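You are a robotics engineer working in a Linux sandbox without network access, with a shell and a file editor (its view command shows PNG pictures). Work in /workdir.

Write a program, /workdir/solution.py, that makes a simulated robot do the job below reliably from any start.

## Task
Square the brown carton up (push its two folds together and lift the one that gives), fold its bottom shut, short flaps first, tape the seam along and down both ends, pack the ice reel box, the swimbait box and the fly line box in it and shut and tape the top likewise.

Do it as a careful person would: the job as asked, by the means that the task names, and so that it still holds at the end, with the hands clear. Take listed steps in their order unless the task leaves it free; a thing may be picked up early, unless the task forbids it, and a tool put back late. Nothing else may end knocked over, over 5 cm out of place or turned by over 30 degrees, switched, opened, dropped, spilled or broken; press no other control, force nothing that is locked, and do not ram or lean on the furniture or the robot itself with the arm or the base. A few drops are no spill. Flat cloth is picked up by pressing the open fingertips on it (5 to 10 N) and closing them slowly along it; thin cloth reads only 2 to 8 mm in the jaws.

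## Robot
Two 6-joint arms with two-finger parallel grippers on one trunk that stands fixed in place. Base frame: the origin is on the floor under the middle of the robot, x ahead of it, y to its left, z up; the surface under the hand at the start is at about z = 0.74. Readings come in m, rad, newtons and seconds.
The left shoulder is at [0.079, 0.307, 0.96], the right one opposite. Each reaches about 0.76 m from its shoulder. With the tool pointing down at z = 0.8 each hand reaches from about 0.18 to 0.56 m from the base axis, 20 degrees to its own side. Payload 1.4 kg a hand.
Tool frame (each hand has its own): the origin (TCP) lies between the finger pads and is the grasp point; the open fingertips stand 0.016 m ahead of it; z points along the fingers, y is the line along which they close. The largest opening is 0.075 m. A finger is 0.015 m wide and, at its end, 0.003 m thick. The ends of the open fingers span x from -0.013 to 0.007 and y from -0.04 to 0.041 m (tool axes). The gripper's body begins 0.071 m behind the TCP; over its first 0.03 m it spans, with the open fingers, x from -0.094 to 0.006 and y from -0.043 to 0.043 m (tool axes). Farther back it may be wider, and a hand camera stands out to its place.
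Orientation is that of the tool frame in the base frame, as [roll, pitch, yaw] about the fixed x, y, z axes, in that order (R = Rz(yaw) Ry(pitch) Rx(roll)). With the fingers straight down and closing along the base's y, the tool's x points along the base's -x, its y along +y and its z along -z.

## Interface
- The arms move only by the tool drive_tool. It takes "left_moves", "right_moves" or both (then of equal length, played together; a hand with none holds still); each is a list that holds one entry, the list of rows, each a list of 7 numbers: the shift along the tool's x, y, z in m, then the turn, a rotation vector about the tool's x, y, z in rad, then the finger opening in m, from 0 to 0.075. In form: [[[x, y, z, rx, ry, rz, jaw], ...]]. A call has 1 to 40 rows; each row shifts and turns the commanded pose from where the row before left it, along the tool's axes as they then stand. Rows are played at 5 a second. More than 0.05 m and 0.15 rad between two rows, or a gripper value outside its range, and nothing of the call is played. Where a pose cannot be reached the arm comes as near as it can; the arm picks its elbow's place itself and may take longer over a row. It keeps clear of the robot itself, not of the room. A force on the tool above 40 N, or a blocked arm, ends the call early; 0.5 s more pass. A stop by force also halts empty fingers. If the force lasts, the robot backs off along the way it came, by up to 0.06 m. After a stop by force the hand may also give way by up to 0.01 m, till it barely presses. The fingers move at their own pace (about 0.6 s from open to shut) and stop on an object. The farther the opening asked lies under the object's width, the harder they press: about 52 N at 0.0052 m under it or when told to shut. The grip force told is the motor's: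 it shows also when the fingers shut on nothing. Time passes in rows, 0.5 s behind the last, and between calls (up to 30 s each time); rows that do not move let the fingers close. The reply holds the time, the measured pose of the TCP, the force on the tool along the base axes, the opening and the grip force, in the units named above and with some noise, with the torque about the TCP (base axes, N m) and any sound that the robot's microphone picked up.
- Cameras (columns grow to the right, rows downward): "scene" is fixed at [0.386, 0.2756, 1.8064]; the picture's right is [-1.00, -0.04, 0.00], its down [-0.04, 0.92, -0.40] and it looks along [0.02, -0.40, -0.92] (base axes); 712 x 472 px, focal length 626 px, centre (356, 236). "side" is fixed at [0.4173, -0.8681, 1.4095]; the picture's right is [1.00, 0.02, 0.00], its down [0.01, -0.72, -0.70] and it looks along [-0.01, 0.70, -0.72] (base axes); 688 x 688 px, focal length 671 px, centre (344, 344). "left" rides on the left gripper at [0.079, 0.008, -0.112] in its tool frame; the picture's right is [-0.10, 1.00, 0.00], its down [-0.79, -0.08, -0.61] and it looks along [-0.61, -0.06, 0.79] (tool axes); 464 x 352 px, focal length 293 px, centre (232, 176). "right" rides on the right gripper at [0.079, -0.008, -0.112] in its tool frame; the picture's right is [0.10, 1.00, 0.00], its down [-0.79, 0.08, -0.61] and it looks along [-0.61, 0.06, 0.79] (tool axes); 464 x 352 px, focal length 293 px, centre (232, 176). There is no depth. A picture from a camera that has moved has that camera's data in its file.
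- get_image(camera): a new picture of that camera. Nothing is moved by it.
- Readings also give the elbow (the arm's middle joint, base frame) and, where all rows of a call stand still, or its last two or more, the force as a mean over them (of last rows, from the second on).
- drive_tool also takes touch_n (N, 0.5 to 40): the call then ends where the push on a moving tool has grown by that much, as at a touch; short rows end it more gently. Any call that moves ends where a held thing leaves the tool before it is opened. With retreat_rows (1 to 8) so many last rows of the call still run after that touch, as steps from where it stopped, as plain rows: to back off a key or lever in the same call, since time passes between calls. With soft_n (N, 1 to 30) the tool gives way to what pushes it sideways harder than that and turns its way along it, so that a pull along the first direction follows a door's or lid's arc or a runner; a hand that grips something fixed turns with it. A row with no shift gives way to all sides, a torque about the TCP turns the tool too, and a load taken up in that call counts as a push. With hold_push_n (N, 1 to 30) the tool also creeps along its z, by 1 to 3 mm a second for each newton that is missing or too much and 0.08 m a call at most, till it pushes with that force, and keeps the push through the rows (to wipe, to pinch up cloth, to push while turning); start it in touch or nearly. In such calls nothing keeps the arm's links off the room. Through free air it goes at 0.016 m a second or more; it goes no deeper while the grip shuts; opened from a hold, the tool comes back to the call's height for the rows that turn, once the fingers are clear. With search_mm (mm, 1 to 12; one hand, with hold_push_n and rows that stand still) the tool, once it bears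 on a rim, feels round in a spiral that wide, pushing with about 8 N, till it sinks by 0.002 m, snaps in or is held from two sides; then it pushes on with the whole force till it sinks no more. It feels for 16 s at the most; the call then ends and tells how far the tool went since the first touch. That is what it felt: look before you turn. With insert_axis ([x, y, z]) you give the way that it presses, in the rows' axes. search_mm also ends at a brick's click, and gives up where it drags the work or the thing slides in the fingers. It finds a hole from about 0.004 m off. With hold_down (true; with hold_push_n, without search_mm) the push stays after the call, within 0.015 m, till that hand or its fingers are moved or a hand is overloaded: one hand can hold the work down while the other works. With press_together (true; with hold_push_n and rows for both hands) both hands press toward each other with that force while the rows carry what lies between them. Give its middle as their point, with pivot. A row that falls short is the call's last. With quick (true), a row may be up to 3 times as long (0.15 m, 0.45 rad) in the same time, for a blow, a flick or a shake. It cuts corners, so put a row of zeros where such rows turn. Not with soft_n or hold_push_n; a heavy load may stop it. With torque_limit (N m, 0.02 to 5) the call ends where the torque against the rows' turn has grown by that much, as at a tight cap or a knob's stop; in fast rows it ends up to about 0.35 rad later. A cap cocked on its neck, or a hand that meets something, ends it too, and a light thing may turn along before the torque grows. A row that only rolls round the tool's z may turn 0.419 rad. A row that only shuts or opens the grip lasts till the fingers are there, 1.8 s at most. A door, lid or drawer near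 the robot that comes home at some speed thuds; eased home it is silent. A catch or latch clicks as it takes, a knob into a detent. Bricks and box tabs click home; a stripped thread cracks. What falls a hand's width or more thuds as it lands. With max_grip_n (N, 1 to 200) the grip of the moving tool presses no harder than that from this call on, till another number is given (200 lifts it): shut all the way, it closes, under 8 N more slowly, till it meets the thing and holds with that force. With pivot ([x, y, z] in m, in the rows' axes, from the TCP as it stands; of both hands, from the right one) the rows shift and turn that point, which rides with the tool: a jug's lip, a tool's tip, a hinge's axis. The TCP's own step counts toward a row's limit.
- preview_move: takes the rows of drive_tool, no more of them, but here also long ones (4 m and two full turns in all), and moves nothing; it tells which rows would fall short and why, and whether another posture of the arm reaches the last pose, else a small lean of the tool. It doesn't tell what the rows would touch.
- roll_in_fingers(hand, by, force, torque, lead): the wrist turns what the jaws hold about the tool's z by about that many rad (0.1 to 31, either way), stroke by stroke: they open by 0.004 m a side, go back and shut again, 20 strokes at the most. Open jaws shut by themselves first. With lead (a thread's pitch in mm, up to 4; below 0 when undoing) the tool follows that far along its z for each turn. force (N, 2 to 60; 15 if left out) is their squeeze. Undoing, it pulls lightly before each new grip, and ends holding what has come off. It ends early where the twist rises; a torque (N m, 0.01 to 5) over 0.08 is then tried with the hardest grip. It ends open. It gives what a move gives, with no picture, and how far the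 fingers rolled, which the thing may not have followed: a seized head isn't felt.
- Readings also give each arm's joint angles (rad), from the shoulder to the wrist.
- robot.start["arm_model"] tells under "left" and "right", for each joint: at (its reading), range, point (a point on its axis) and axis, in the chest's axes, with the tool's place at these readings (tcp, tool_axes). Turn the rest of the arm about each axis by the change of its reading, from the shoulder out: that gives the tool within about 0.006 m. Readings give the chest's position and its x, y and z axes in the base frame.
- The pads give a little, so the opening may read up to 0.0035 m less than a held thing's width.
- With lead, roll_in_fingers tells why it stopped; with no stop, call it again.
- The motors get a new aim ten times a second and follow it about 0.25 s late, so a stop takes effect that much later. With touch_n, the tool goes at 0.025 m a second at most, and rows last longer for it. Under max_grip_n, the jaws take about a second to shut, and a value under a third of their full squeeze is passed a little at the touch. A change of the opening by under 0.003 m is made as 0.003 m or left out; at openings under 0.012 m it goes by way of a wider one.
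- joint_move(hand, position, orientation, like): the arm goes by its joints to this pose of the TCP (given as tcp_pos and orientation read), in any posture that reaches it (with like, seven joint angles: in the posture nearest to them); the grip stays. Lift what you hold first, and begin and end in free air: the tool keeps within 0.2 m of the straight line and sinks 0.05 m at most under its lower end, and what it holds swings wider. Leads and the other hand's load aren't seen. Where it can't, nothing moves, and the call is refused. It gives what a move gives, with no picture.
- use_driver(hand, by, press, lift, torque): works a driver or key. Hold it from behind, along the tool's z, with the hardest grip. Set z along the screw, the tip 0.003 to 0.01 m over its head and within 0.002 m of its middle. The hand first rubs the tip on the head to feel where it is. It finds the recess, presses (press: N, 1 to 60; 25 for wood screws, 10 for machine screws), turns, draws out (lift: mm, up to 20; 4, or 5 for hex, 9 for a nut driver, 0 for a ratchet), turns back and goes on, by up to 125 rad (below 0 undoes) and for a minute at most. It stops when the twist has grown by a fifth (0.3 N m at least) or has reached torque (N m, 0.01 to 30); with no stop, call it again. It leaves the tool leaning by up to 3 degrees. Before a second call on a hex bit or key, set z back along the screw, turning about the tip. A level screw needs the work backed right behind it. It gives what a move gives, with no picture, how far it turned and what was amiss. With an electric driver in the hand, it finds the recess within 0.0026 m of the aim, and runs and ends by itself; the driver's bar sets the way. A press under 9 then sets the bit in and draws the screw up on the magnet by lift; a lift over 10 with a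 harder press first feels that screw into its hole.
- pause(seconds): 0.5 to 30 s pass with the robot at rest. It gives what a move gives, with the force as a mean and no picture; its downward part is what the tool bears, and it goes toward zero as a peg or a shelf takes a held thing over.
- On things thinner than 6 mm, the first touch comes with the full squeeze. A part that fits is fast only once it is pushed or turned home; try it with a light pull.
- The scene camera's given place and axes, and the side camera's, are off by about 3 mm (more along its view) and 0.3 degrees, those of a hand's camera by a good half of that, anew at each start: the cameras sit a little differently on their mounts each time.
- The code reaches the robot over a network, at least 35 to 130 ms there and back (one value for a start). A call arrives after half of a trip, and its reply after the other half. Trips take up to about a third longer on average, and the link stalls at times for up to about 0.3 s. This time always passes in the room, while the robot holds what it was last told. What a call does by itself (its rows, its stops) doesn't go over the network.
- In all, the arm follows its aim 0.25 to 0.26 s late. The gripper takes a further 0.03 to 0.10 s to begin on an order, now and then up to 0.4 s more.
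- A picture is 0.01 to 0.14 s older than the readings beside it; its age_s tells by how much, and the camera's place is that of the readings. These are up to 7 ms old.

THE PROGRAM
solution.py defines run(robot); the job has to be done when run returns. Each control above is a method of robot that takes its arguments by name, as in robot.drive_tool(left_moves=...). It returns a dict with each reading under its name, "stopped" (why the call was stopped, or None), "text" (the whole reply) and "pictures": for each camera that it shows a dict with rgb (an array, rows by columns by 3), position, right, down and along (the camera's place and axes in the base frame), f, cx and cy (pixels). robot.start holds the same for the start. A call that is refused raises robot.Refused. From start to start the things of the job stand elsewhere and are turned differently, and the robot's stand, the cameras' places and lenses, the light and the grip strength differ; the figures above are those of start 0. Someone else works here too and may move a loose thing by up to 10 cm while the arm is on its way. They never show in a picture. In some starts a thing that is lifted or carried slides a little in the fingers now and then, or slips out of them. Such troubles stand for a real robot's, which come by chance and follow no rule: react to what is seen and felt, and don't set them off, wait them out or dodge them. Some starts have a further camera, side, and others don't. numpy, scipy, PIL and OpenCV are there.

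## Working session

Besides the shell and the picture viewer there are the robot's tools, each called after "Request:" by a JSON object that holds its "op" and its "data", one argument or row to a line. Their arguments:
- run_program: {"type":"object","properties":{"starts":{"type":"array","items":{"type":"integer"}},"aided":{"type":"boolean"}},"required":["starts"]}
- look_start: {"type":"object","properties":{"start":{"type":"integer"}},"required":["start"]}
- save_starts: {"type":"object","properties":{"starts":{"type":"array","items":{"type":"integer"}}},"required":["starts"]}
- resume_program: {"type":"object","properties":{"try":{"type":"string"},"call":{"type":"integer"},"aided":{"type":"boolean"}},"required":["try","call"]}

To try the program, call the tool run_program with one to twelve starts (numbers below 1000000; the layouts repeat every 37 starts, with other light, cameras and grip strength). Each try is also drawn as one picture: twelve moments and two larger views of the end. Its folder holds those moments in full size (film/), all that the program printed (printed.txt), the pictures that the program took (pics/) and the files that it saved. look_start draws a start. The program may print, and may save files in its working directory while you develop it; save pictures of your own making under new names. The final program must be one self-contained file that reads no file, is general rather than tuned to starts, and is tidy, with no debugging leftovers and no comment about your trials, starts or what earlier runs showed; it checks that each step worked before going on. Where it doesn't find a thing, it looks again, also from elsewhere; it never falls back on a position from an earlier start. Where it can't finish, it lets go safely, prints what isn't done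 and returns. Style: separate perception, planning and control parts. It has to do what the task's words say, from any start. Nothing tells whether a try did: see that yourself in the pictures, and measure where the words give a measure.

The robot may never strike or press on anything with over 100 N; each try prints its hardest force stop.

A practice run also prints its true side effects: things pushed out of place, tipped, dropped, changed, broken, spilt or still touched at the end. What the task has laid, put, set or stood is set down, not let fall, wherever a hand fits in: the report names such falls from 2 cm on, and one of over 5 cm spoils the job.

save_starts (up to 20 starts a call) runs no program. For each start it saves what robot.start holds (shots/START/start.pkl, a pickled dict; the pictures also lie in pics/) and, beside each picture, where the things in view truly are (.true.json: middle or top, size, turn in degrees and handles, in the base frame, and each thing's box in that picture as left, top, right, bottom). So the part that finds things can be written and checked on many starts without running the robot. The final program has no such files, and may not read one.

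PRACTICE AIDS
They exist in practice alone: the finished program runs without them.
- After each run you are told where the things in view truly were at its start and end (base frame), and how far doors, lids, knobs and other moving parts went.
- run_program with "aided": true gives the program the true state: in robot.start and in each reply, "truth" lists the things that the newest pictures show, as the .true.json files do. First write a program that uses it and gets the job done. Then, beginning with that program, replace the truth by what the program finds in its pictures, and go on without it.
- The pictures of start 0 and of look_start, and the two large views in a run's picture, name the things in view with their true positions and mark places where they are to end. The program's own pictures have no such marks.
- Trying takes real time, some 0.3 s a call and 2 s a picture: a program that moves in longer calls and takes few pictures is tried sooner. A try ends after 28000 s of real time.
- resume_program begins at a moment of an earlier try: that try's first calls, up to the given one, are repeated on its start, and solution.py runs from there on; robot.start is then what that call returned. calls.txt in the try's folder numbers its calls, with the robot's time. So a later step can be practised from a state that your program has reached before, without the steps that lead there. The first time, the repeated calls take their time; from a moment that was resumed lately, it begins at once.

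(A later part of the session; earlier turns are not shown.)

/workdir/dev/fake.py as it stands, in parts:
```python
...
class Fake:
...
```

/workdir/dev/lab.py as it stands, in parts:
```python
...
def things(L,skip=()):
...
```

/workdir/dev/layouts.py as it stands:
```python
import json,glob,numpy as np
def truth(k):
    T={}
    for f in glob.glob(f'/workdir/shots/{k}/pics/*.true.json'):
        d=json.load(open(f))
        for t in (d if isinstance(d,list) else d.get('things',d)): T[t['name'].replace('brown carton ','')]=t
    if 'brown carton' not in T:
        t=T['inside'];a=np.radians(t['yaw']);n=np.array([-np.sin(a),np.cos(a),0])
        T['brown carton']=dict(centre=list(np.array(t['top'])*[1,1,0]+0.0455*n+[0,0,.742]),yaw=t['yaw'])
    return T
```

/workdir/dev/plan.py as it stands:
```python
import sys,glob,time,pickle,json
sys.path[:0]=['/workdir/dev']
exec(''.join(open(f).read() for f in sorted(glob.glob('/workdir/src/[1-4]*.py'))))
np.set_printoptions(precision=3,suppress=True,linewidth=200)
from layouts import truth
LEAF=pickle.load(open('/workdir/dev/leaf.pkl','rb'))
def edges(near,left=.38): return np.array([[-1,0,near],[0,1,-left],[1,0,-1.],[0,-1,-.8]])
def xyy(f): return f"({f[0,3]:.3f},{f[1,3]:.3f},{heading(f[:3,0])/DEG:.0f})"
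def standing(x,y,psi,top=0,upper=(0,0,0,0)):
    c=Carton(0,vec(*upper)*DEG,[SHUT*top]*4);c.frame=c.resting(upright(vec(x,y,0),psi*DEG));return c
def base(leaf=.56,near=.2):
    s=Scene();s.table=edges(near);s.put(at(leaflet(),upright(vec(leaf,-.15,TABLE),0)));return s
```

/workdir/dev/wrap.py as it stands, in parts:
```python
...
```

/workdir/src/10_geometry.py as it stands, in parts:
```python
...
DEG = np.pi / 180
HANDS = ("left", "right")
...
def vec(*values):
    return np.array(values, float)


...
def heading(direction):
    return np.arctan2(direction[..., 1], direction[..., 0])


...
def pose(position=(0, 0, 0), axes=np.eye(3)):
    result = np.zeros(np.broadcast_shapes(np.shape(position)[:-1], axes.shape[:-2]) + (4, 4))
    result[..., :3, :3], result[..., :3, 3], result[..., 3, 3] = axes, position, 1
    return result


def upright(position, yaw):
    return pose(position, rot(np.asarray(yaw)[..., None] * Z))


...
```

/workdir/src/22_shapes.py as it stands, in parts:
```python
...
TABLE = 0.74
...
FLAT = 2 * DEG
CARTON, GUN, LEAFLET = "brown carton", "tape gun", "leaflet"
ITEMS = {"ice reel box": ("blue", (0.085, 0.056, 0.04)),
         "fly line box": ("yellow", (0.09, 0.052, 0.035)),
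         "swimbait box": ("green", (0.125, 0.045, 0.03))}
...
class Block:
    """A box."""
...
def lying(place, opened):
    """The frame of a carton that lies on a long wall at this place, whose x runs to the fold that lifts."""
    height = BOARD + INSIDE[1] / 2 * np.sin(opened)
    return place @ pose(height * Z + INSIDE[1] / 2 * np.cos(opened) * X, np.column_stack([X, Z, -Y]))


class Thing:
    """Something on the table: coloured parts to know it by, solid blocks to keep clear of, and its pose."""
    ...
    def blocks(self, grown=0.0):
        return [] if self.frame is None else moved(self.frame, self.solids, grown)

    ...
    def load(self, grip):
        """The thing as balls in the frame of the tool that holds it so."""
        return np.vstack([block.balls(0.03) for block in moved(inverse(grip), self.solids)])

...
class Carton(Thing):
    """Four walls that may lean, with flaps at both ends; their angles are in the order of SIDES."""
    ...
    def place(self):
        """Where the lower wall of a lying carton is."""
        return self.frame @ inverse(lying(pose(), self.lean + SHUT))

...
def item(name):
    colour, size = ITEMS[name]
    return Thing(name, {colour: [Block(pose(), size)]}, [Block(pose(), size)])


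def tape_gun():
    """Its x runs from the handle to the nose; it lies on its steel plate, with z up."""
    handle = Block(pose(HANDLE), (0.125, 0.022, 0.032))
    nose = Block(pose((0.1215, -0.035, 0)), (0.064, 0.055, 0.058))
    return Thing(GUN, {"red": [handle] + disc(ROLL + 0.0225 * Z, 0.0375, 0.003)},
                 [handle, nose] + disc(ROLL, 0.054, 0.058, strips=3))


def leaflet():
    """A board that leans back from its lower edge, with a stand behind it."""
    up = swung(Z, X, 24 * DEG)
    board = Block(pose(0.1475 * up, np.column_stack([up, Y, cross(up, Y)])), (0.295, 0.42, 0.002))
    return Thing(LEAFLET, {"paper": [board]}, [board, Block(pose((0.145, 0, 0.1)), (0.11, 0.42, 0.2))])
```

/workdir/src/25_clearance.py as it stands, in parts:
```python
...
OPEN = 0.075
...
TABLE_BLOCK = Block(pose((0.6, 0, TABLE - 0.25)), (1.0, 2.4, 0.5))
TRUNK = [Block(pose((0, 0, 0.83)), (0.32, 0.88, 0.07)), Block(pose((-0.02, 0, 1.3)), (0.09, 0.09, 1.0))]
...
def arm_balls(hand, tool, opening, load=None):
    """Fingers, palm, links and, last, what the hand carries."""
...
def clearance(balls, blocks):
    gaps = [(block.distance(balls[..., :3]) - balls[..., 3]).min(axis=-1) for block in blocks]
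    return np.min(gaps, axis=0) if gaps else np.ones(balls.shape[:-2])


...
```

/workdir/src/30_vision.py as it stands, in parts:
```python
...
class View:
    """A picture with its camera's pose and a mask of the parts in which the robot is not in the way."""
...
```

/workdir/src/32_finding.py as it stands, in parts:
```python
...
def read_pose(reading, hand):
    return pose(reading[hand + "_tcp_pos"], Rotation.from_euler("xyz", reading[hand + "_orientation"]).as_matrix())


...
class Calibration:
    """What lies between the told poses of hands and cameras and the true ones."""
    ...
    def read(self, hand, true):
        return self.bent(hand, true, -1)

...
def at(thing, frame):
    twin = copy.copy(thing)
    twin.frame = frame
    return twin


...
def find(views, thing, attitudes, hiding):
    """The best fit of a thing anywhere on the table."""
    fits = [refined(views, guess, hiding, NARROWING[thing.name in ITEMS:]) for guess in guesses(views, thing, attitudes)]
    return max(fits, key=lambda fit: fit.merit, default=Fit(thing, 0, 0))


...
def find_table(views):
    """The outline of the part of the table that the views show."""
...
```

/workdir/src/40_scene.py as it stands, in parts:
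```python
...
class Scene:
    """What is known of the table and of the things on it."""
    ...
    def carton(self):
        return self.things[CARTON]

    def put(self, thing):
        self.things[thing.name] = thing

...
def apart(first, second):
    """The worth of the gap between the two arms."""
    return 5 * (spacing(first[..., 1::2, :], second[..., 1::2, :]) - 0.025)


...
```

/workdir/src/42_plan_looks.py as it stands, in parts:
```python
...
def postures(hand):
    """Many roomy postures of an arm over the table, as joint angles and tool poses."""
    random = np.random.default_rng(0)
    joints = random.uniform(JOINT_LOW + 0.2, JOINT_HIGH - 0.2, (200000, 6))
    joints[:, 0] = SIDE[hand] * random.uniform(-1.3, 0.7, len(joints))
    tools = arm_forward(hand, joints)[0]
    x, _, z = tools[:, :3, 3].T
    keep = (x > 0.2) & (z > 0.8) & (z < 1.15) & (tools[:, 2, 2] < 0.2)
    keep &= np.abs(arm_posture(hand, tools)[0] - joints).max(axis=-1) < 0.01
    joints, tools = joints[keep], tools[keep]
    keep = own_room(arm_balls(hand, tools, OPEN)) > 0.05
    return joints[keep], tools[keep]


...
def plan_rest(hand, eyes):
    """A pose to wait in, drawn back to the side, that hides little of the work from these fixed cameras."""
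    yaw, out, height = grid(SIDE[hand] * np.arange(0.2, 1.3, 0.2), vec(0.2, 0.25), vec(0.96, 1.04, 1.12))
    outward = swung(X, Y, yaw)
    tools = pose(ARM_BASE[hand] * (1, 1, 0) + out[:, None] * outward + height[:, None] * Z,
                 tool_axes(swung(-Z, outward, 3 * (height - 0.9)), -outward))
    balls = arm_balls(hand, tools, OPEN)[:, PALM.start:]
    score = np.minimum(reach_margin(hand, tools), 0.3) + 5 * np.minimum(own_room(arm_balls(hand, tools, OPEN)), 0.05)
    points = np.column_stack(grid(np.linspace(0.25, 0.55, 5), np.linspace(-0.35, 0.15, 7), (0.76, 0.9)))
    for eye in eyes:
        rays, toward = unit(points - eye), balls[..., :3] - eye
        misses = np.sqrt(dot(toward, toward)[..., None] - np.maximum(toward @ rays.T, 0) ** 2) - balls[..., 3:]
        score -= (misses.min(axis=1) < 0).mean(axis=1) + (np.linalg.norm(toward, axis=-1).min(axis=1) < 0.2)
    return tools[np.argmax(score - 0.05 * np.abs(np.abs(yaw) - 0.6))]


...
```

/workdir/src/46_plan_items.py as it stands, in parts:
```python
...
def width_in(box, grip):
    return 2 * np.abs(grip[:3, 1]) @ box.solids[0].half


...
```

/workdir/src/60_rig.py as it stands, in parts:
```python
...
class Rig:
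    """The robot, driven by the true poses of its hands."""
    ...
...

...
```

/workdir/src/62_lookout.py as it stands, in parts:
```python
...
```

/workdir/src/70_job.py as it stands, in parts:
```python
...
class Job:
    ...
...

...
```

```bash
                self.sent.update({hand: read_pose(self.reading, hand) for hand in paths})
                if "touch_n" in options and "touch" in trouble:
                    return True
                raise Mishap(trouble)
        return False

    def call(self, control, **arguments):
        """Gives what has cut the call short, if anything."""
        try:
            self.reading = control(**arguments)
        except self.robot.Refused as refusal:
            return "refused: " + str(refusal)
        lines = self.reading["text"].split("\n")
        self.heard += [line for line in lines if line.startswith("heard")]
        if self.reading["stopped"]:
            self.sent = {hand: read_pose(self.reading, hand) for hand in HANDS}
        return self.reading["stopped"] or next((line for line in lines if "out of reach" in line), None)

    def play(self, *strokes, **manner):
        return self.follow({stroke.hand: stroke.aims() for stroke in strokes}, **manner)

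    def pause(self, seconds):
        self.call(self.robot.pause, seconds=seconds)

    def set_fingers(self, hand, opening, force=200, rows=4):
        self.openings[hand] = opening
        trouble = self.call(self.robot.drive_tool, max_grip_n=force,
                            **{hand + "_moves": [[[0.0] * 6 + [float(opening)]] * rows]})
        if trouble:
            raise Mishap(trouble)

    def room(self, hand, opening):
        """The clearance of an arm from everything else, as a function of its tool's poses."""
        load, other = self.load(hand), self.balls(OTHER[hand])
        blocks = self.scene.blocks(*[name for name, _ in self.held.values()]) + [TABLE_BLOCK]

        def room(tools):
            balls = arm_balls(hand, tools, opening, load)
            return np.min([clearance(balls, blocks), own_room(balls), spacing(balls, other) - 0.03], axis=0)

        return room

    def travel(self, hand, goal, opening=None):
        """Take a hand through free air to a pose; the other arm makes way if it has to."""
        opening = self.openings[hand] if opening is None else opening
        self.make_way(hand, [goal])
        room = self.room(hand, self.gap(hand) if hand in self.held else max(opening, self.gap(hand)))
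        path = free_path(hand, self.at(hand), goal, room)
        if path is None:
            raise Mishap(f"the {hand} arm finds no free way")
        self.openings[hand] = opening
        speed, spin = (0.16, 0.55) if hand in self.held else (0.24, 0.72)
        self.follow({hand: thinned(self.at(hand), path, speed * ROW_TIME, spin * ROW_TIME)}, speed, spin, still=1)
        distance, angle = gap(self.sent[hand], read_pose(self.reading, hand))
        if hand not in self.held and (distance > 0.004 or angle > 2 * DEG):
            self.sent[hand] = read_pose(self.reading, hand)
            self.follow({hand: [goal]}, still=1)

    def make_way(self, hand, tools):
        """Draw the other arm back if it is idle and near any of these poses."""
        other = OTHER[hand]
        near = spacing(arm_balls(hand, np.array(tools), OPEN, self.load(hand)), self.balls(other)).min() < 0.06
        if near and other not in self.held and not self.resting(other):
            self.rest(other)

    def resting(self, hand):
        return gap(self.at(hand), self.rests[hand])[0] < 0.03

    def rest(self, *hands):
        for hand in hands:
            if not self.resting(hand):
                self.travel(hand, self.rests[hand])

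    def withdraw(self, hand):
        """Back out of whatever the hand has stopped in."""
        self.sent[hand] = read_pose(self.reading, hand)
        if self.room(hand, self.gap(hand))(self.at(hand)) < 0.02:
            scene = self.scene.without(*[name for name, _ in self.held.values()])
            way = plan_withdrawal(scene, hand, self.at(hand), self.gap(hand), self.balls(OTHER[hand]), self.load(hand))
            self.follow({hand: [way]}, 0.06)


E
cat > src/62_lookout.py <<'E'
# ----------------------------------------------------------------------------------------------
# Control: taking pictures and keeping the scene up to date
# ----------------------------------------------------------------------------------------------

SEARCH_SPOTS = (("right", 0.43, -0.5), ("left", 0.45, 0.2), ("left", 0.62, 0.1), ("right", 0.45, -0.2),
                ("left", 0.3, 0.1), ("right", 0.3, -0.45), ("left", 0.45, 0.38), ("right", 0.55, -0.62),
                ("right", 0.65, -0.2))
SURE, FAIR, FEW_POINTS = 0.75, 0.5, 25


class Lost(Exception):
    """A thing is nowhere to be seen."""


class Lookout:
    def __init__(self, rig):
        self.rig, self.scene = rig, rig.scene
        self.fixed = [camera for camera in rig.calibration.cameras if camera not in HANDS]

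    def views(self, *hands):
        """New pictures from the fixed cameras and from these hands where they are."""
        return [self.rig.view(camera) for camera in self.fixed + list(hands)]

    def look(self, hand, points, **wishes):
        """Take a hand's camera to where it sees the points."""
        rig = self.rig
        rig.travel(hand, plan_look(self.scene, hand, rig.calibration.mounts[hand], rig.at(hand), rig.balls(OTHER[hand]),
                                   points, **wishes))
        return rig.view(hand)

    def look_over(self, hand, x, y):
        return self.look(hand, np.column_stack(grid(x + vec(-0.12, 0, 0.12), y + vec(-0.13, 0, 0.13), [TABLE])),
                         distance=0.4)

    def survey(self):
        """Calibrate hands and cameras on the flat carton, and find everything."""
        rig, scene = self.rig, self.scene
        scene.put(at(Thing(LEAFLET, {}, [Block(pose((0.8, -0.1, 0.88)), (0.56, 1.0, 0.3))]), pose()))
        views = [rig.view(camera, picture) for camera, picture in rig.reading["pictures"].items()]
        rig.rest(*HANDS)
        views += self.views()
        flat = Carton(frame=lying(upright(TABLE * Z, -SHUT), FLAT))
        for spots in np.array_split(np.arange(len(SEARCH_SPOTS)), 4):
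            views += [self.look_over(*SEARCH_SPOTS[k]) for k in spots[:2]]
            rough = [view for view in views if view.camera not in HANDS]
            fits = [refined(rough, guess, TRUNK) for guess in guesses(views, flat, [flat.frame[:3, :3]])]
            scene.put(max(fits, key=lambda fit: fit.merit).thing)
            for hand in HANDS:
                rig.rest(OTHER[hand])
                earlier = []
                for _ in range(5):
                    views.append(self.look(hand, scene.carton.hull().rim(0, 0.13), unlike=earlier, distance=0.36))
                    earlier.append(rig.at(hand))
            rig.rest(*HANDS)
            if rig.calibration.fit(views, scene.carton, TRUNK + PLINTHS).share > FAIR:
                break
        else:
            raise Lost(CARTON)
        scene.put(right_way_round(views, scene.carton))
        scene.table = find_table(views)
        del scene.things[LEAFLET]
        for thing in [leaflet(), tape_gun(), *map(item, ITEMS)]:
            scene.put(self.search(thing, [np.eye(3)], views))

    def search(self, thing, attitudes, views):
        """Find a thing anywhere; where these views don't show it, look from elsewhere."""
        fair = 0.6 * FAIR if thing.name == LEAFLET else FAIR
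        for hand, x, y in [(None, 0, 0), *SEARCH_SPOTS]:
            if hand in self.rig.held:
                continue
            if hand:
                views = views + [self.look_over(hand, x, y)] + self.views()
            fit = find(views, thing, attitudes, self.scene.hiding(thing.name))
            if fit.hits >= FEW_POINTS and fit.share >= fair:
                return fit.thing
        raise Lost(thing.name)

    def locate(self, name, views):
        """Correct a thing's pose by these views, or find it anew if it is not there."""
        thing, hiding = self.scene.things[name], self.scene.hiding(name)
        fit = refined(views, thing, hiding)
        if fit.shown < FEW_POINTS:
            return thing
        if fit.share < SURE:
            fit = max(fit, find(views, thing, [thing.frame[:3, :3]], hiding), key=lambda other: other.merit)
        found = fit.thing if fit.share >= FAIR else self.search(thing, resting_attitudes(thing), views)
        self.scene.put(nearest_twin(found, thing.frame))
        return self.scene.things[name]

    def inspect(self, name, hands=None):
        """Locate a thing with a hand's camera brought to look at it."""
        thing = self.scene.things[name]
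        points = apply(thing.frame, thing.corners())
        hands = hands or [max(set(HANDS) - set(self.rig.held), key=lambda hand: SIDE[hand] * points[:, 1].mean())]
        return self.locate(name, [self.look(hand, points) for hand in hands] + self.views())


E
python3 - <<'E'
p='/workdir/src/32_finding.py';s=open(p).read()
s=s.replace('''def right_way_round(''','''def resting_attitudes(thing):
    """The ways in which a thing may lie on the table."""
    if thing.name in ITEMS:
        return [np.eye(3), rot(SHUT * X), rot(SHUT * Y)]
    if thing.name == GUN:
        return [np.eye(3), rot(np.pi * X), *GUN_PROPPED]
    if thing.is_flat():
        return [thing.frame[:3, :3]]
    return [np.eye(3), rot(SHUT * X), rot(np.pi * X)]


def nearest_twin(thing, frame):
    """Of a thing's poses that look alike, the one that is turned least from this frame."""
    if thing.name == GUN or gap(thing.frame, frame)[1] < SHUT:
        return thing
    twin = at(thing, nudged(thing.frame, (0, 0, np.pi)))
    if thing.name == CARTON and not thing.is_flat():
        twin = thing.half_turned()
    return min(thing, twin, key=lambda other: gap(other.frame, frame)[1])


def right_way_round(''')
open(p,'w').write(s)
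p='/workdir/src/22_shapes.py';s=open(p).read()
s=s.replace('CORNERS = np.column','GUN_PROPPED = []\nCORNERS = np.column')
open(p,'w').write(s)
E
cat > src/70_job.py <<'E'
# ----------------------------------------------------------------------------------------------
# Control: the job, step by step
# ----------------------------------------------------------------------------------------------

class Job:
    def __init__(self, robot):
        self.scene = Scene()
        self.rig = Rig(robot, self.scene)
        self.lookout = Lookout(self.rig)
        self.squaring_place = self.gun_home = None

    def steps(self):
        return [("finding the things", self.survey),
                ("making room", self.make_room),
                ("laying the carton straight", self.lay_straight),
                ("squaring the carton up", self.square_up),
                ("standing the carton bottom up", self.stand_up)]

    def achieve(self, done, act, attempts=4):
        """Act until a check is passed; after a mishap, back out and take stock before going on."""
        for _ in range(attempts):
            try:
                if done():
                    return
                act()
            except Mishap as mishap:
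                print("trying again:", mishap)
                self.recover()
        if not done():
            raise Mishap("too many attempts have failed")

    def recover(self):
        for hand in HANDS:
            self.rig.withdraw(hand)
        self.rig.rest(*HANDS)
        views = self.lookout.views()
        for name in [CARTON, *ITEMS]:
            self.lookout.locate(name, views)

    def approach(self, name, goals, opening=None):
        """Bring hands to poses near a thing and look again. Gives the small shift that the new look asks for."""
        before = self.scene.things[name].frame
        for hand, goal in goals.items():
            self.rig.travel(hand, goal, opening[hand] if isinstance(opening, dict) else opening)
        now = self.lookout.locate(name, self.lookout.views(*goals)).frame
        distance, angle = gap(before, now)
        if distance > 0.015 or angle > 6 * DEG:
            raise Mishap(f"the {name} is not where it was")
        return now @ inverse(before)

    def survey(self):
        self.lookout.survey()
        self.gun_home = self.scene.things[GUN].frame

    # Boxes

    def take(self, name, hand, grip):
        rig, box = self.rig, self.scene.things[name]
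        tool = self.approach(name, {hand: shifted(box.frame @ grip, HOVER * Z)}, OPEN) @ box.frame @ grip
        rig.follow({hand: [shifted(tool, 0.03 * Z), tool]}, 0.08)
        rig.set_fingers(hand, 0, force=12, rows=6)
        if abs(rig.gap(hand) - width_in(box, grip) + 0.002) > 0.006:
            rig.set_fingers(hand, OPEN)
            raise Mishap(f"the grip has missed the {name}")
        rig.held[hand] = name, grip
        rig.follow({hand: [shifted(tool, 0.025 * Z)]}, 0.08)

    def release(self, hand, opening):
        name, grip = self.rig.held.pop(hand)
        thing = self.scene.things[name]
        self.scene.put(at(thing, self.rig.at(hand) @ inverse(grip)))
        self.rig.set_fingers(hand, opening)

    def transfer(self, name, goals):
        try:
            hand, grip, goal = plan_transfer(self.scene, name, goals)
        except Mishap:
            return self.pull(name)
        self.take(name, hand, grip)
        self.rig.travel(hand, shifted(goal @ grip, 0.025 * Z))
        self.rig.follow({hand: [shifted(goal @ grip, -0.001 * Z)]}, 0.05)
        self.release(hand, OPEN)
        self.scene.put(at(self.scene.things[name], goal))
        self.rig.follow({hand: [shifted(goal @ grip, HOVER * Z)]})
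        self.lookout.locate(name, self.lookout.views(hand))

    def pull(self, name):
        stroke = plan_pull(self.scene, name)
        stroke = stroke.moved(self.approach(name, {stroke.hand: stroke.tools[0]}, 0))
        self.rig.play(stroke, speed=0.06)
        box = self.scene.things[name]
        self.scene.put(at(box, shifted(box.frame, stroke.tools[-1, :3, 3] - stroke.tools[0, :3, 3])))
        self.lookout.inspect(name, [stroke.hand])

    def make_room(self):
        scene = self.scene
        self.squaring_place = plan_squaring_place(scene)
        sweep = between(scene.carton.place() @ FLAT_MIDDLE, self.squaring_place @ FLAT_MIDDLE, np.linspace(0, 1, 6))
        packing = packing_places(scene.without(*ITEMS))[0]
        needed = [WORK_AREA, Block(packing, (0.26, 0.19, 0.3))] + [Block(frame, np.add(FLAT_SIZE, 0.04)) for frame in sweep]

        def is_clear(name):
            box = scene.things[name]
            return min(block.distance(apply(box.frame, box.solids[0].rim(0, 0.02))).min() for block in needed) > -0.012

        for name in sorted(ITEMS, key=lambda name: -scene.things[name].frame[1, 3]):
            self.achieve(lambda: is_clear(name), lambda: self.transfer(name, parking_spots(scene, name, needed)))

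    # The flat carton

    def lay_straight(self):
        def lies_straight():
            distance, angle = gap(self.scene.carton.place(), self.squaring_place)
            return distance < 0.015 and angle < 3 * DEG

        self.achieve(lies_straight, self.slide, attempts=7)

    def slide(self):
        carton = self.scene.carton
        strokes, place = plan_slide(self.scene, self.squaring_place)
        shift = self.approach(CARTON, {stroke.hand: stroke.tools[0] for stroke in strokes}, 0)
        self.rig.play(*[stroke.moved(shift) for stroke in strokes], speed=0.06)
        self.scene.put(at(carton, lying(shift @ place, FLAT)))
        self.lookout.locate(CARTON, self.lookout.views(*HANDS))

    def square_up(self):
        self.achieve(lambda: abs(self.scene.carton.lean) < 12 * DEG, self.square)

    def square(self):
        rig, carton = self.rig, self.scene.carton
        squaring = Squaring(carton.place(), carton.lean + SHUT)
        self.approach(CARTON, squaring.beside(0.035), {"left": 0, "right": OPEN})
        squaring.place = self.scene.carton.place()
        rig.follow({hand: [squaring.beside(0.015)[hand], tool] for hand, tool in squaring.beside(-0.006).items()}, 0.05)
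        squaring.levels = {hand: np.clip(apply(rig.at(hand), point)[2] - TABLE, -0.006, 0.004)
                           for hand, point in (("left", TIP), ("right", PAD_EDGE))}
        rig.play(*squaring.lift(), speed=0.05)
        rig.follow({"right": [squaring.steady()]}, 0.04)
        rig.follow({"left": [squaring.prop(0.014, 0.01), squaring.prop(0.09, 0.12)]})
        rig.follow({"right": squaring.overbend()}, 0.04)
        rig.pause(8)
        rig.follow({"right": squaring.release()}, 0.06)
        self.scene.put(Carton(-5 * DEG, frame=lying(squaring.place, 85 * DEG)))
        self.lookout.inspect(CARTON, HANDS)

    # Moving the carton

    def stand_up(self):
        self.achieve(lambda: self.scene.carton.stands(), lambda: self.pinch_carry(*plan_stand_up(self.scene)[1:]))

    def pinch_carry(self, hand, grip, way):
        rig, carton, back = self.rig, self.scene.carton, pose((0, 0, -0.05))
        rig.make_way(hand, way @ grip)
        shift = self.approach(CARTON, {hand: carton.frame @ grip @ back}, PINCH_OPENING)
        rig.follow({hand: [shift @ carton.frame @ grip]}, 0.06)
        rig.set_fingers(hand, 0, rows=4)
        rig.follow({hand: way[:-1] @ grip}, 0.08, 0.45)
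        rig.follow({hand: way[-1:] @ grip}, 0.04)
        rig.set_fingers(hand, PINCH_OPENING, rows=3)
        self.scene.put(at(carton, way[-1]))
        rig.follow({hand: [way[-1] @ grip @ back]})
        self.lookout.inspect(CARTON)


def run(robot):
    job = Job(robot)
    for name, step in job.steps():
        step()
E
python3 - <<'E'
p='/workdir/src/40_scene.py';s=open(p).read()
s=s.replace('''    def aims(self):''','''    def moved(self, shift):
        return Stroke(self.hand, shift @ self.tools, self.forces @ shift[:3, :3].T, self.points, self.worth)

    def aims(self):''')
open(p,'w').write(s)
p='/workdir/src/43_plan_flat.py';s=open(p).read()
s=s.replace('''        plans.append((min(score, 0.2) + 0.15 * share,
                      [pressed_along(hand, axes[pick[picks[hand]]], spots[hand][:, picks[hand]], 9) for hand in HANDS]))''','''        strokes = [pressed_along(hand, axes[pick[chosen[hand]]], spots[hand][:, chosen[hand]], 9) for hand in HANDS]
        plans.append((min(score, 0.2) + 0.15 * share, strokes, places[-1]))''').replace('picks, score = best_pair','chosen, score = best_pair').replace('''    return max(plans, key=lambda plan: plan[0])[1]


class Squaring''','''    return max(plans, key=lambda plan: plan[0])[1:]


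class Squaring''').replace('slide it to a place, or a part of the way."""','slide it toward a place; and how far it gets."""')
open(p,'w').write(s)
E
cat > dev/wrap.py <<'E'

# ======================= development wrapper (not part of the program) =======================
import pickle, sys, types, glob, time, traceback, os, builtins
np.set_printoptions(precision=3, suppress=True, linewidth=220)
class Dev:
    truth = {}; fresh = (); calls = 0; clock = 0; log = None; nview = 0
def dlog(*a):
    print(f'[{Dev.calls} {Dev.clock:.0f}s]', *a, file=Dev.log, flush=True)
class Spy:
    def __init__(s, robot):
        s.robot = robot; s.start = robot.start; s.Refused = robot.Refused; s.note(robot.start)
        if NO_SIDE and 'side' in s.start.get('pictures', {}):
            s.start = dict(s.start); s.start['pictures'] = {k: v for k, v in s.start['pictures'].items() if k != 'side'}
    def note(s, r):
        Dev.clock = r.get('clock', Dev.clock)
        for t in r.get('truth') or []: Dev.truth[t['name'].replace('brown carton ', '').replace('red ', '')] = t
        Dev.fresh = [t['name'].replace('brown carton ', '').replace('red ', '') for t in r.get('truth') or []]
    def __getattr__(s, name):
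        def call(**kw):
            r = getattr(s.robot, name)(**kw); Dev.calls += 1; s.note(r)
            if name != 'get_image':
                ex = [l for l in r['text'].split('\n') if l and not l.startswith(('left_', 'right_', 'clock', 'chest', 'left joints', 'right joints', 'stops so far'))]
                if ex: dlog('   !', ex)
            return r
        return call
def state():
    T = Dev.truth
    if 'brown carton' not in T: return ''
    g = lambda n: (f"{T[n]['now']:.0f}" + ('' if n in Dev.fresh else '?')) if n in T else '-'
    c = T['brown carton']
    return f"w{g('right wall')} b " + ' '.join(g(n + ' bottom flap') for n in ('left', 'right', 'front', 'back')) + ' t ' + ' '.join(g(n + ' top flap') for n in ('left', 'right', 'front', 'back')) + f" @{c['centre'][0]:.3f},{c['centre'][1]:.3f},{c['centre'][2]:.3f} y{c['yaw']:.0f} t{c['tilt']:.0f}"
def xyy(f): return f"({f[0,3]:.3f},{f[1,3]:.3f},{f[2,3]:.3f},{heading(f[:3,0])/DEG:.0f})"
def error(thing):
    T = Dev.truth
    if thing.name not in T: return 'no truth'
    t = T[thing.name]; stale = '' if thing.name in Dev.fresh else '(stale)'
    if thing.name == CARTON:
        mine = [thing.blocks()[k].frame[:3, 3] for k in (6, 9)]
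        e = min((m - t['centre'] for m in mine), key=np.linalg.norm)
        ax = np.array(T['front bottom flap']['axis']) if 'front bottom flap' in T else swung(X, Y, t['yaw'] * DEG)
        return f"err{(1000*e).round(1)} {wrap(heading(thing.frame[:3,0])-heading(ax),np.pi)/DEG:+.1f}d lean{thing.lean/DEG:.1f} up{(thing.upper/DEG).round()} {stale} {state()}"
    return f"err{(1000*(thing.frame[:3,3]-t['centre'])).round(1)} {wrap(heading(thing.frame[:3,0])-t['yaw']*DEG,2*np.pi if thing.name==GUN else np.pi)/DEG:+.1f}d tilt{t['tilt']} {stale}"
def caller(skip=('follow', 'play', 'f', 'travel', 'look', 'rest', 'make_way')):
    f = sys._getframe(2); names = []
    while f and f.f_code.co_name in skip: names.append(f.f_code.co_name); f = f.f_back
    return f'{f.f_code.co_name}:{f.f_lineno}' + ('>travel' if 'travel' in names else '')
def patch(cls, name, after):
    old = getattr(cls, name)
    def f(s, *a, **k):
        r = old(s, *a, **k); after(s, r, *a, **k); return r
    setattr(cls, name, f)
def after_follow(s, r, paths, *a, **k):
    o = caller()
    for h in paths:
        d = inverse(s.sent[h]) @ read_pose(s.reading, h)
        o += f" | {h[0]}{s.at(h)[:3,3]} e{(1000*(read_pose(s.reading,h)[:3,3]-s.sent[h][:3,3])).round()} {np.linalg.norm(rotvec_of(d))/DEG:.1f}d F{s.force(h).round()} g{1000*s.gap(h):.0f}"
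    dlog(o, '' if 'travel' in o else state())
patch(Rig, 'follow', after_follow)
patch(Rig, 'set_fingers', lambda s, r, h, *a, **k: dlog('fingers', h, f"{1000*s.gap(h):.1f}mm {s.reading[h+'_gripper_force']}N"))
patch(Rig, 'pause', lambda s, r, *a: dlog('pause', a, state()))
patch(Lookout, 'locate', lambda s, r, name, views: dlog('LOC', name, xyy(r.frame), [v.camera[:2] for v in views], error(r)))
patch(Lookout, 'search', lambda s, r, thing, *a: dlog('FOUND', r.name, xyy(r.frame), error(r)))
patch(Calibration, 'fit', lambda s, r, *a: dlog('CAL', r.hits, r.shown, (s.values[:12] / DEG).round(1), error(r.thing)))
_refined = refined
def refined(views, thing, *a):
    fit = _refined(views, thing, *a)
    if sys._getframe(1).f_code.co_name == 'locate':
        dlog('   fit', thing.name, fit.hits, fit.shown, f'{fit.share:.2f}')
        if KEEP_VIEWS: dump((views, thing, a, Dev.truth), f'views_{Dev.calls}.pkl')
    return fit
_find = find
def find(views, thing, *a):
    fit = _find(views, thing, *a); dlog('   find', thing.name, fit.hits, fit.shown, f'{fit.share:.2f}', len(views)); return fit
class Dump(pickle.Pickler):
    def persistent_id(s, o):
        if isinstance(o, Spy): return 'robot'
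        if isinstance(o, (type, types.FunctionType)) and globals().get(o.__name__) is o: return o.__name__
    def reducer_override(s, o):
        if isinstance(o, View): return (object.__new__, (View,), {**o.__dict__, 'likeness': {}, 'rgb': o.rgb.astype(np.uint8), 'chroma': o.chroma.astype(np.float16), 'light': o.light.astype(np.float16)})
        if globals().get(type(o).__name__) is type(o) and hasattr(o, '__dict__') and type(o).__module__ == Dev.__module__: return (object.__new__, (type(o),), o.__dict__)
        return NotImplemented
def dump(o, f):
    with open(f, 'wb') as h: Dump(h).dump(o)
def undump(f, robot=None):
    class U(pickle.Unpickler):
        def persistent_load(s, p): return robot if p == 'robot' else globals()[p]
    return U(open(f, 'rb')).load()
def run(robot):
    Dev.log = open('log.txt', 'w'); spy = Spy(robot); first = 0; t0 = time.time()
    if robot.start['clock'] > 0:
        f = os.environ.get('STATE') or RESUME
        job, first, Dev.calls, Dev.truth = undump(f, spy); job.rig.reading = robot.start if 'left_tcp_pos' in robot.start else job.rig.reading
        Dev.fresh = ()
    else: job = Job(spy)
    for k, (name, step) in enumerate(job.steps()):
        if k < first: continue
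        if k >= STOP_BEFORE: break
        job.rig.pause(0.5); dump((job, k, Dev.calls, Dev.truth), f'state_{k}.pkl'); print(f'step {k} call {Dev.calls} t={Dev.clock:.0f} real={time.time()-t0:.0f} {name}'); dlog('=====', k, name)
        try: step()
        except Exception:
            traceback.print_exc(file=Dev.log); print('FAILED', traceback.format_exc()[-400:]); return
    job.rig.pause(0.5); dump((job, k + (k < STOP_BEFORE), Dev.calls, Dev.truth), f'state_{k + (k < STOP_BEFORE)}.pkl')
    print(f'end call {Dev.calls} t={Dev.clock:.0f} real={time.time()-t0:.0f}', state())
_print = builtins.print
def print(*a, **k):
    _print(*a, **k)
    if 'file' not in k and Dev.log: _print('PRINT', *a, file=Dev.log, flush=True)
E
cat > dev/mk.sh <<'E'
#!/bin/bash
# mk.sh [KEY=value ...] : development build.  RESUME=runs/x/state_k.pkl STOP=n NO_SIDE=1 KEEP=1 EXTRA=file
cd /workdir; RESUME=; STOP=99; NO_SIDE=0; KEEP=0; EXTRA=; for a in "$@"; do eval "$a"; done
{ cat src/*.py; echo "RESUME='/workdir/$RESUME';STOP_BEFORE=$STOP;NO_SIDE=$NO_SIDE;KEEP_VIEWS=$KEEP"; cat dev/wrap.py $EXTRA; } > solution.py; python3 -c "import ast;ast.parse(open('solution.py').read())"
E
dev/mk.sh; time python3 dev/fake.py 5; cut -c1-220 /tmp/fake/log.txt | head -60
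```

```text
step 0 call 1 t=0 real=0 finding the things
FAILED lls(OTHER[hand]),
                     ~~~~~~~~~^^^^^^^^^^^^^^^^^^^^^^^^^^^^^^^^^^^^^^^^^^^^^^^^^^^^^^^^^^^^^^^^^^^^^^^^^^^^^^^^^^^^^^
                               points, **wishes))
                               ^^^^^^^^^^^^^^^^^
  File "/workdir/solution.py", line 1078, in plan_look
    raise Mishap("the arms find no way to take a look")
<run_path>.Mishap: the arms find no way to take a look

calls 2 clock 4.6
[1 0s] pause (0.5,) w2 b 0 -0 0 0 t 0 -0 0 0 @0.411,-0.037,0.742 y-76 t0
PRINT step 0 call 1 t=0 real=0 finding the things
[1 0s] ===== 0 finding the things
[2 2s] survey:1769>travel | l[0.266 0.441 0.96 ] e[0. 0. 0.] 0.0d F[-1. -0. -0.] g75 
[3 5s] survey:1769>travel | r[ 0.266 -0.441  0.96 ] e[-0. -0. -0.] 0.0d F[-1.  0.  0.] g75 
Traceback (most recent call last):
  File "/workdir/solution.py", line 2094, in run
    try: step()
         ~~~~^^
  File "/workdir/solution.py", line 1878, in survey
    self.lookout.survey()
    ~~~~~~~~~~~~~~~~~~~^^
  File "/workdir/solution.py", line 1773, in survey
    views += [self.look_over(*SEARCH_SPOTS[k]) for k in spots[:2]]
              ~~~~~~~~~~~~~~^^^^^^^^^^^^^^^^^^
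  File "/workdir/solution.py", line 1761, in look_over
    return self.look(hand, np.column_stack(grid(x + vec(-0.12, 0, 0.12), y + vec(-0.13, 0, 0.13), [TABLE])),
           ~~~~~~~~~^^^^^^^^^^^^^^^^^^^^^^^^^^^^^^^^^^^^^^^^^^^^^^^^^^^^^^^^^^^^^^^^^^^^^^^^^^^^^^^^^^^^^^^^
  File "/workdir/solution.py", line 1756, in look
    rig.travel(hand, plan_look(self.scene, hand, rig.calibration.mounts[hand], rig.at(hand), rig.balls(OTHER[hand]),
                     ~~~~~~~~~^^^^^^^^^^^^^^^^^^^^^^^^^^^^^^^^^^^^^^^^^^^^^^^^^^^^^^^^^^^^^^^^^^^^^^^^^^^^^^^^^^^^^^
  File "/workdir/solution.py", line 1078, in plan_look
    raise Mishap("the arms find no way to take a look")
<run_path>.Mishap: the arms find no way to take a look
PRINT FAILED lls(OTHER[hand]),
                     ~~~~~~~~~^^^^^^^^^^^^^^^^^^^^^^^^^^^^^^^^^^^^^^^^^^^^^^^^^^^^^^^^^^^^^^^^^^^^^^^^^^^^^^^^^^^^^^
                               points, **wishes))
                               ^^^^^^^^^^^^^^^^^
  File "/workdir/solution.py", line 1078, in plan_look
    raise Mishap("the arms find no way to take a look")
<run_path>.Mishap: the arms find no way to take a look

real	0m2.630s
user	0m2.010s
sys	0m0.613s
```

```bash
cd /workdir/dev; cat > t.py <<'E'
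from plan import *
for h in HANDS:
    t=time.time();j,T=postures(h);print(h,len(j),time.time()-t,T[:,:3,3].min(0),T[:,:3,3].max(0))
s=pickle.load(open('/workdir/shots/5/start.pkl','rb'));cal=Calibration(s)
sc=Scene();sc.put(at(Thing(LEAFLET, {}, [Block(pose((0.8, -0.1, 0.88)), (0.56, 1.0, 0.3))]), pose()))
b=arm_balls('right',T,OPEN);print(np.mean(clearance(b,sc.blocks()+[TABLE_BLOCK])>.04), np.mean(apart(b,arm_balls('left',plan_rest('left',[]),OPEN))>.25))
E
python3 t.py; wc -l ../src/*.py | tail -1
```

```text
 1994 totalTraceback (most recent call last):
  File "/workdir/dev/t.py", line 3, in <module>
    t=time.time();j,T=postures(h);print(h,len(j),time.time()-t,T[:,:3,3].min(0),T[:,:3,3].max(0))
                                                               ~~~~~~~~~~~~~^^^
    return umr_minimum(a, axis, None, out, keepdims, initial, where)
ValueError: zero-size array to reduction operation minimum which has no identity
```

```bash
cd /workdir; sed -i 's/keep = own_room(arm_balls(hand, tools, OPEN)) > 0.05/keep = own_room(arm_balls(hand, tools, OPEN)) > 0.04/; s/OPEN)), 0.05)$/OPEN)), 0.04)/' src/42_plan_looks.py; wc -l src/*; (cd dev; python3 t.py)
cat > dev/dryrun.py <<'E'
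"""dryrun.py K.. : plan the whole job with perfect perception and a perfect robot"""
import sys,glob,time,pickle,traceback,io,os
sys.path[:0]=['/workdir/dev']
from fake import Fake
from layouts import truth
src=''.join(open(f).read() for f in sorted(glob.glob('/workdir/src/*.py')));open('/tmp/dry_src.py','w').write(src)
exec(compile(src,'/tmp/dry_src.py','exec'))
np.set_printoptions(precision=3,suppress=True,linewidth=200)
LEAF=pickle.load(open('/workdir/dev/leaf.pkl','rb'));LAY=pickle.load(open('/workdir/dev/lay.pkl','rb')) if os.path.exists('/workdir/dev/lay.pkl') else {}
def xyy(f): return f"({f[0,3]:.3f},{f[1,3]:.3f},{heading(f[:3,0])/DEG:.0f})"
def survey(self):
    s=self.scene;T=truth(K);x,y,a=LEAF[K];s.put(at(leaflet(),upright(vec(x,y,TABLE),a)));c=T['brown carton']
    near,gun=LAY.get(K,(.25,(.44,-.5)))
    s.table=np.array([[-1,0,near],[0,1,-.38],[1,0,-1.],[0,-1,-.8]])
    s.put(Carton(frame=lying(upright(vec(*c['centre'][:2],TABLE),c['yaw']*DEG),FLAT)))
    for n in ITEMS: s.put(at(item(n),upright(vec(*T[n]['centre']),T[n]['yaw']*DEG)))
    s.put(at(tape_gun(),upright(vec(*gun,.769),10*DEG)));self.rig.rest(*HANDS)
Lookout.survey=survey;Lookout.locate=lambda s,name,views:s.scene.things[name];Rig.view=lambda *a:None
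Rig.gap=lambda s,h: s.fake_gap[h] if s.openings[h]==0 and h in s.fake_gap else s.openings[h]
Rig.fake_gap={}
exec(open('/workdir/dev/dry_extra.py').read())
for K in map(int,sys.argv[1:]) if len(sys.argv)>1 else range(37):
    robot=Fake(K);job=Job(robot);o=f'{K:2}';t=time.time();notes=[]
    for i,(name,step) in enumerate(job.steps()):
        try: step()
        except Exception as e:
            o+=f' FAIL {name}: {e}'
            if not isinstance(e,Mishap):traceback.print_exc()
            break
    print(o,*notes,f"| {robot.r['clock']:.0f}s {robot.n} calls, cpu {time.time()-t:.0f}s",flush=True)
E
cat > dev/dry_extra.py <<'E'
def wrapped(cls,name,before=None,after=None):
    old=getattr(cls,name) if cls else globals()[name]
    def f(*a,**k):
        if before:before(*a,**k)
        r=old(*a,**k)
        if after:after(r,*a,**k)
        return r
    setattr(cls,name,f) if cls else globals().__setitem__(name,f)
wrapped(Job,'take',lambda s,name,hand,grip:Rig.fake_gap.update({hand:width_in(s.scene.things[name],grip)-.002}))
wrapped(Job,'release',None,lambda r,s,hand,o:Rig.fake_gap.pop(hand,0))
wrapped(Job,'transfer',lambda s,name,goals:notes.append('T'+name[0]))
wrapped(Job,'pull',lambda s,name:notes.append('pull'))
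wrapped(Job,'slide',lambda s:notes.append('S'))
wrapped(Job,'square',lambda s:notes.append('sq'+xyy(s.scene.carton.place())))
wrapped(None,'plan_pinch',None,lambda r,*a:notes.append(f'pinch{r[1][0]}{r[0]:.2f}'+xyy(r[3][-1])))
def print(*a,**k):
    if a and a[0]=='trying again:': notes.append(f'[{a[1]}]')
    else: __builtins__.print(*a,**k)
E
python3 - <<'E'
import sys,pickle,glob;sys.path.insert(0,'/workdir/dev')
from vis import *
L={}
for k in range(37):
    s=pickle.load(open(f'/workdir/shots/{k}/start.pkl','rb'));T=truth(k);cal=Calibration(s);arms=[arm_balls(h,read_pose(s,h),.075) for h in HANDS]
    V=[View(n,p,cal,arms) for n,p in s['pictures'].items()];e=find_table(V);d=vec(-1,0);p=vec(.45,0)
    near=.45-min((-(e[:,:2]@p+e[:,2])/(e[:,:2]@d))[e[:,:2]@d>1e-6]);near=round(near/.05)*.05
    g=T.get('tape gun') or T.get('red tape gun');f=find(V,tape_gun(),[np.eye(3)],TRUNK)
    L[k]=(near,tuple(g['centre'][:2]) if g else tuple(f.thing.frame[:2,3].round(3)) if f.hits>10 else (.45,-.5));print(k,round(near,2),np.array(L[k][1]),'T' if g else f.hits,end=' ; ')
pickle.dump(L,open('/workdir/dev/lay.pkl','wb'))
E
```

```text
  121 src/10_geometry.py
   88 src/20_arm.py
  190 src/22_shapes.py
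  107 src/25_clearance.py
  195 src/30_vision.py
  220 src/32_finding.py
  112 src/40_scene.py
   80 src/42_plan_looks.py
  110 src/43_plan_flat.py
   70 src/44_plan_flaps.py
   96 src/45_plan_carry.py
  118 src/46_plan_items.py
   65 src/49_plan_places.py
  157 src/60_rig.py
   97 src/62_lookout.py
  168 src/70_job.py
 1994 total
left 38153 1.643965721130371 [ 0.2   -0.433  0.8  ] [0.836 0.847 1.15 ]
right 38226 1.4126524925231934 [ 0.2   -0.853  0.8  ] [0.835 0.437 1.15 ]
0.4862135719144038 0.9912101710877413
0 0.25 [ 0.468 -0.591] 91 ; 1 0.25 [ 0.467 -0.539] 68 ; 2 0.15 [ 0.361 -0.544] 53 ; 3 0.3 [ 0.52  -0.395] 104 ; 4 0.2 [ 0.42  -0.593] 85 ; 5 0.2 [ 0.419 -0.395] 67 ; 6 0.3 [ 0.516 -0.494] 65 ; 7 0.15 [ 0.364 -0.596] T ; 8 0.3 [ 0.514 -0.546] T ; 9 0.25 [ 0.397 -0.546] 13 ; 10 0.25 [ 0.464 -0.546] T ; 11 0.2 [ 0.418 -0.443] 66 ; 12 0.3 [ 0.514 -0.596] T ; 13 0.15 [ 0.362 -0.549] 34 ; 14 0.25 [ 0.463 -0.499] 45 ; 15 0.2 [ 0.414 -0.446] T ; 16 0.3 [ 0.567 -0.544] 112 ; 17 0.15 [ 0.37  -0.491] 66 ; 18 0.25 [ 0.472 -0.397] 17 ; 19 0.3 [ 0.567 -0.536] 17 ; 20 0.2 [ 0.414 -0.396] T ; 21 0.25 [ 0.464 -0.546] T ; 22 0.2 [ 0.417 -0.445] 45 ; 23 0.25 [ 0.467 -0.496] 72 ; 24 0.25 [ 0.464 -0.446] T ; 25 0.2 [ 0.414 -0.496] T ; 26 0.15 [ 0.41  -0.616] 29 ; 27 0.2 [ 0.415 -0.544] 102 ; 28 0.2 [ 0.414 -0.396] T ; 29 0.3 [ 0.521 -0.598] 63 ; 30 0.2 [ 0.415 -0.54 ] 66 ; 31 0.15 [ 0.364 -0.596] T ; 32 0.2 [ 0.421 -0.595] 45 ; 33 0.25 [ 0.45 -0.5 ] 3 ; 34 0.3 [ 0.519 -0.544] 58 ; 35 0.25 [ 0.464 -0.596] T ; 36 0.3 [ 0.516 -0.444] 121 ; <stdin>:7: RuntimeWarning: divide by zero encountered in divide
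```

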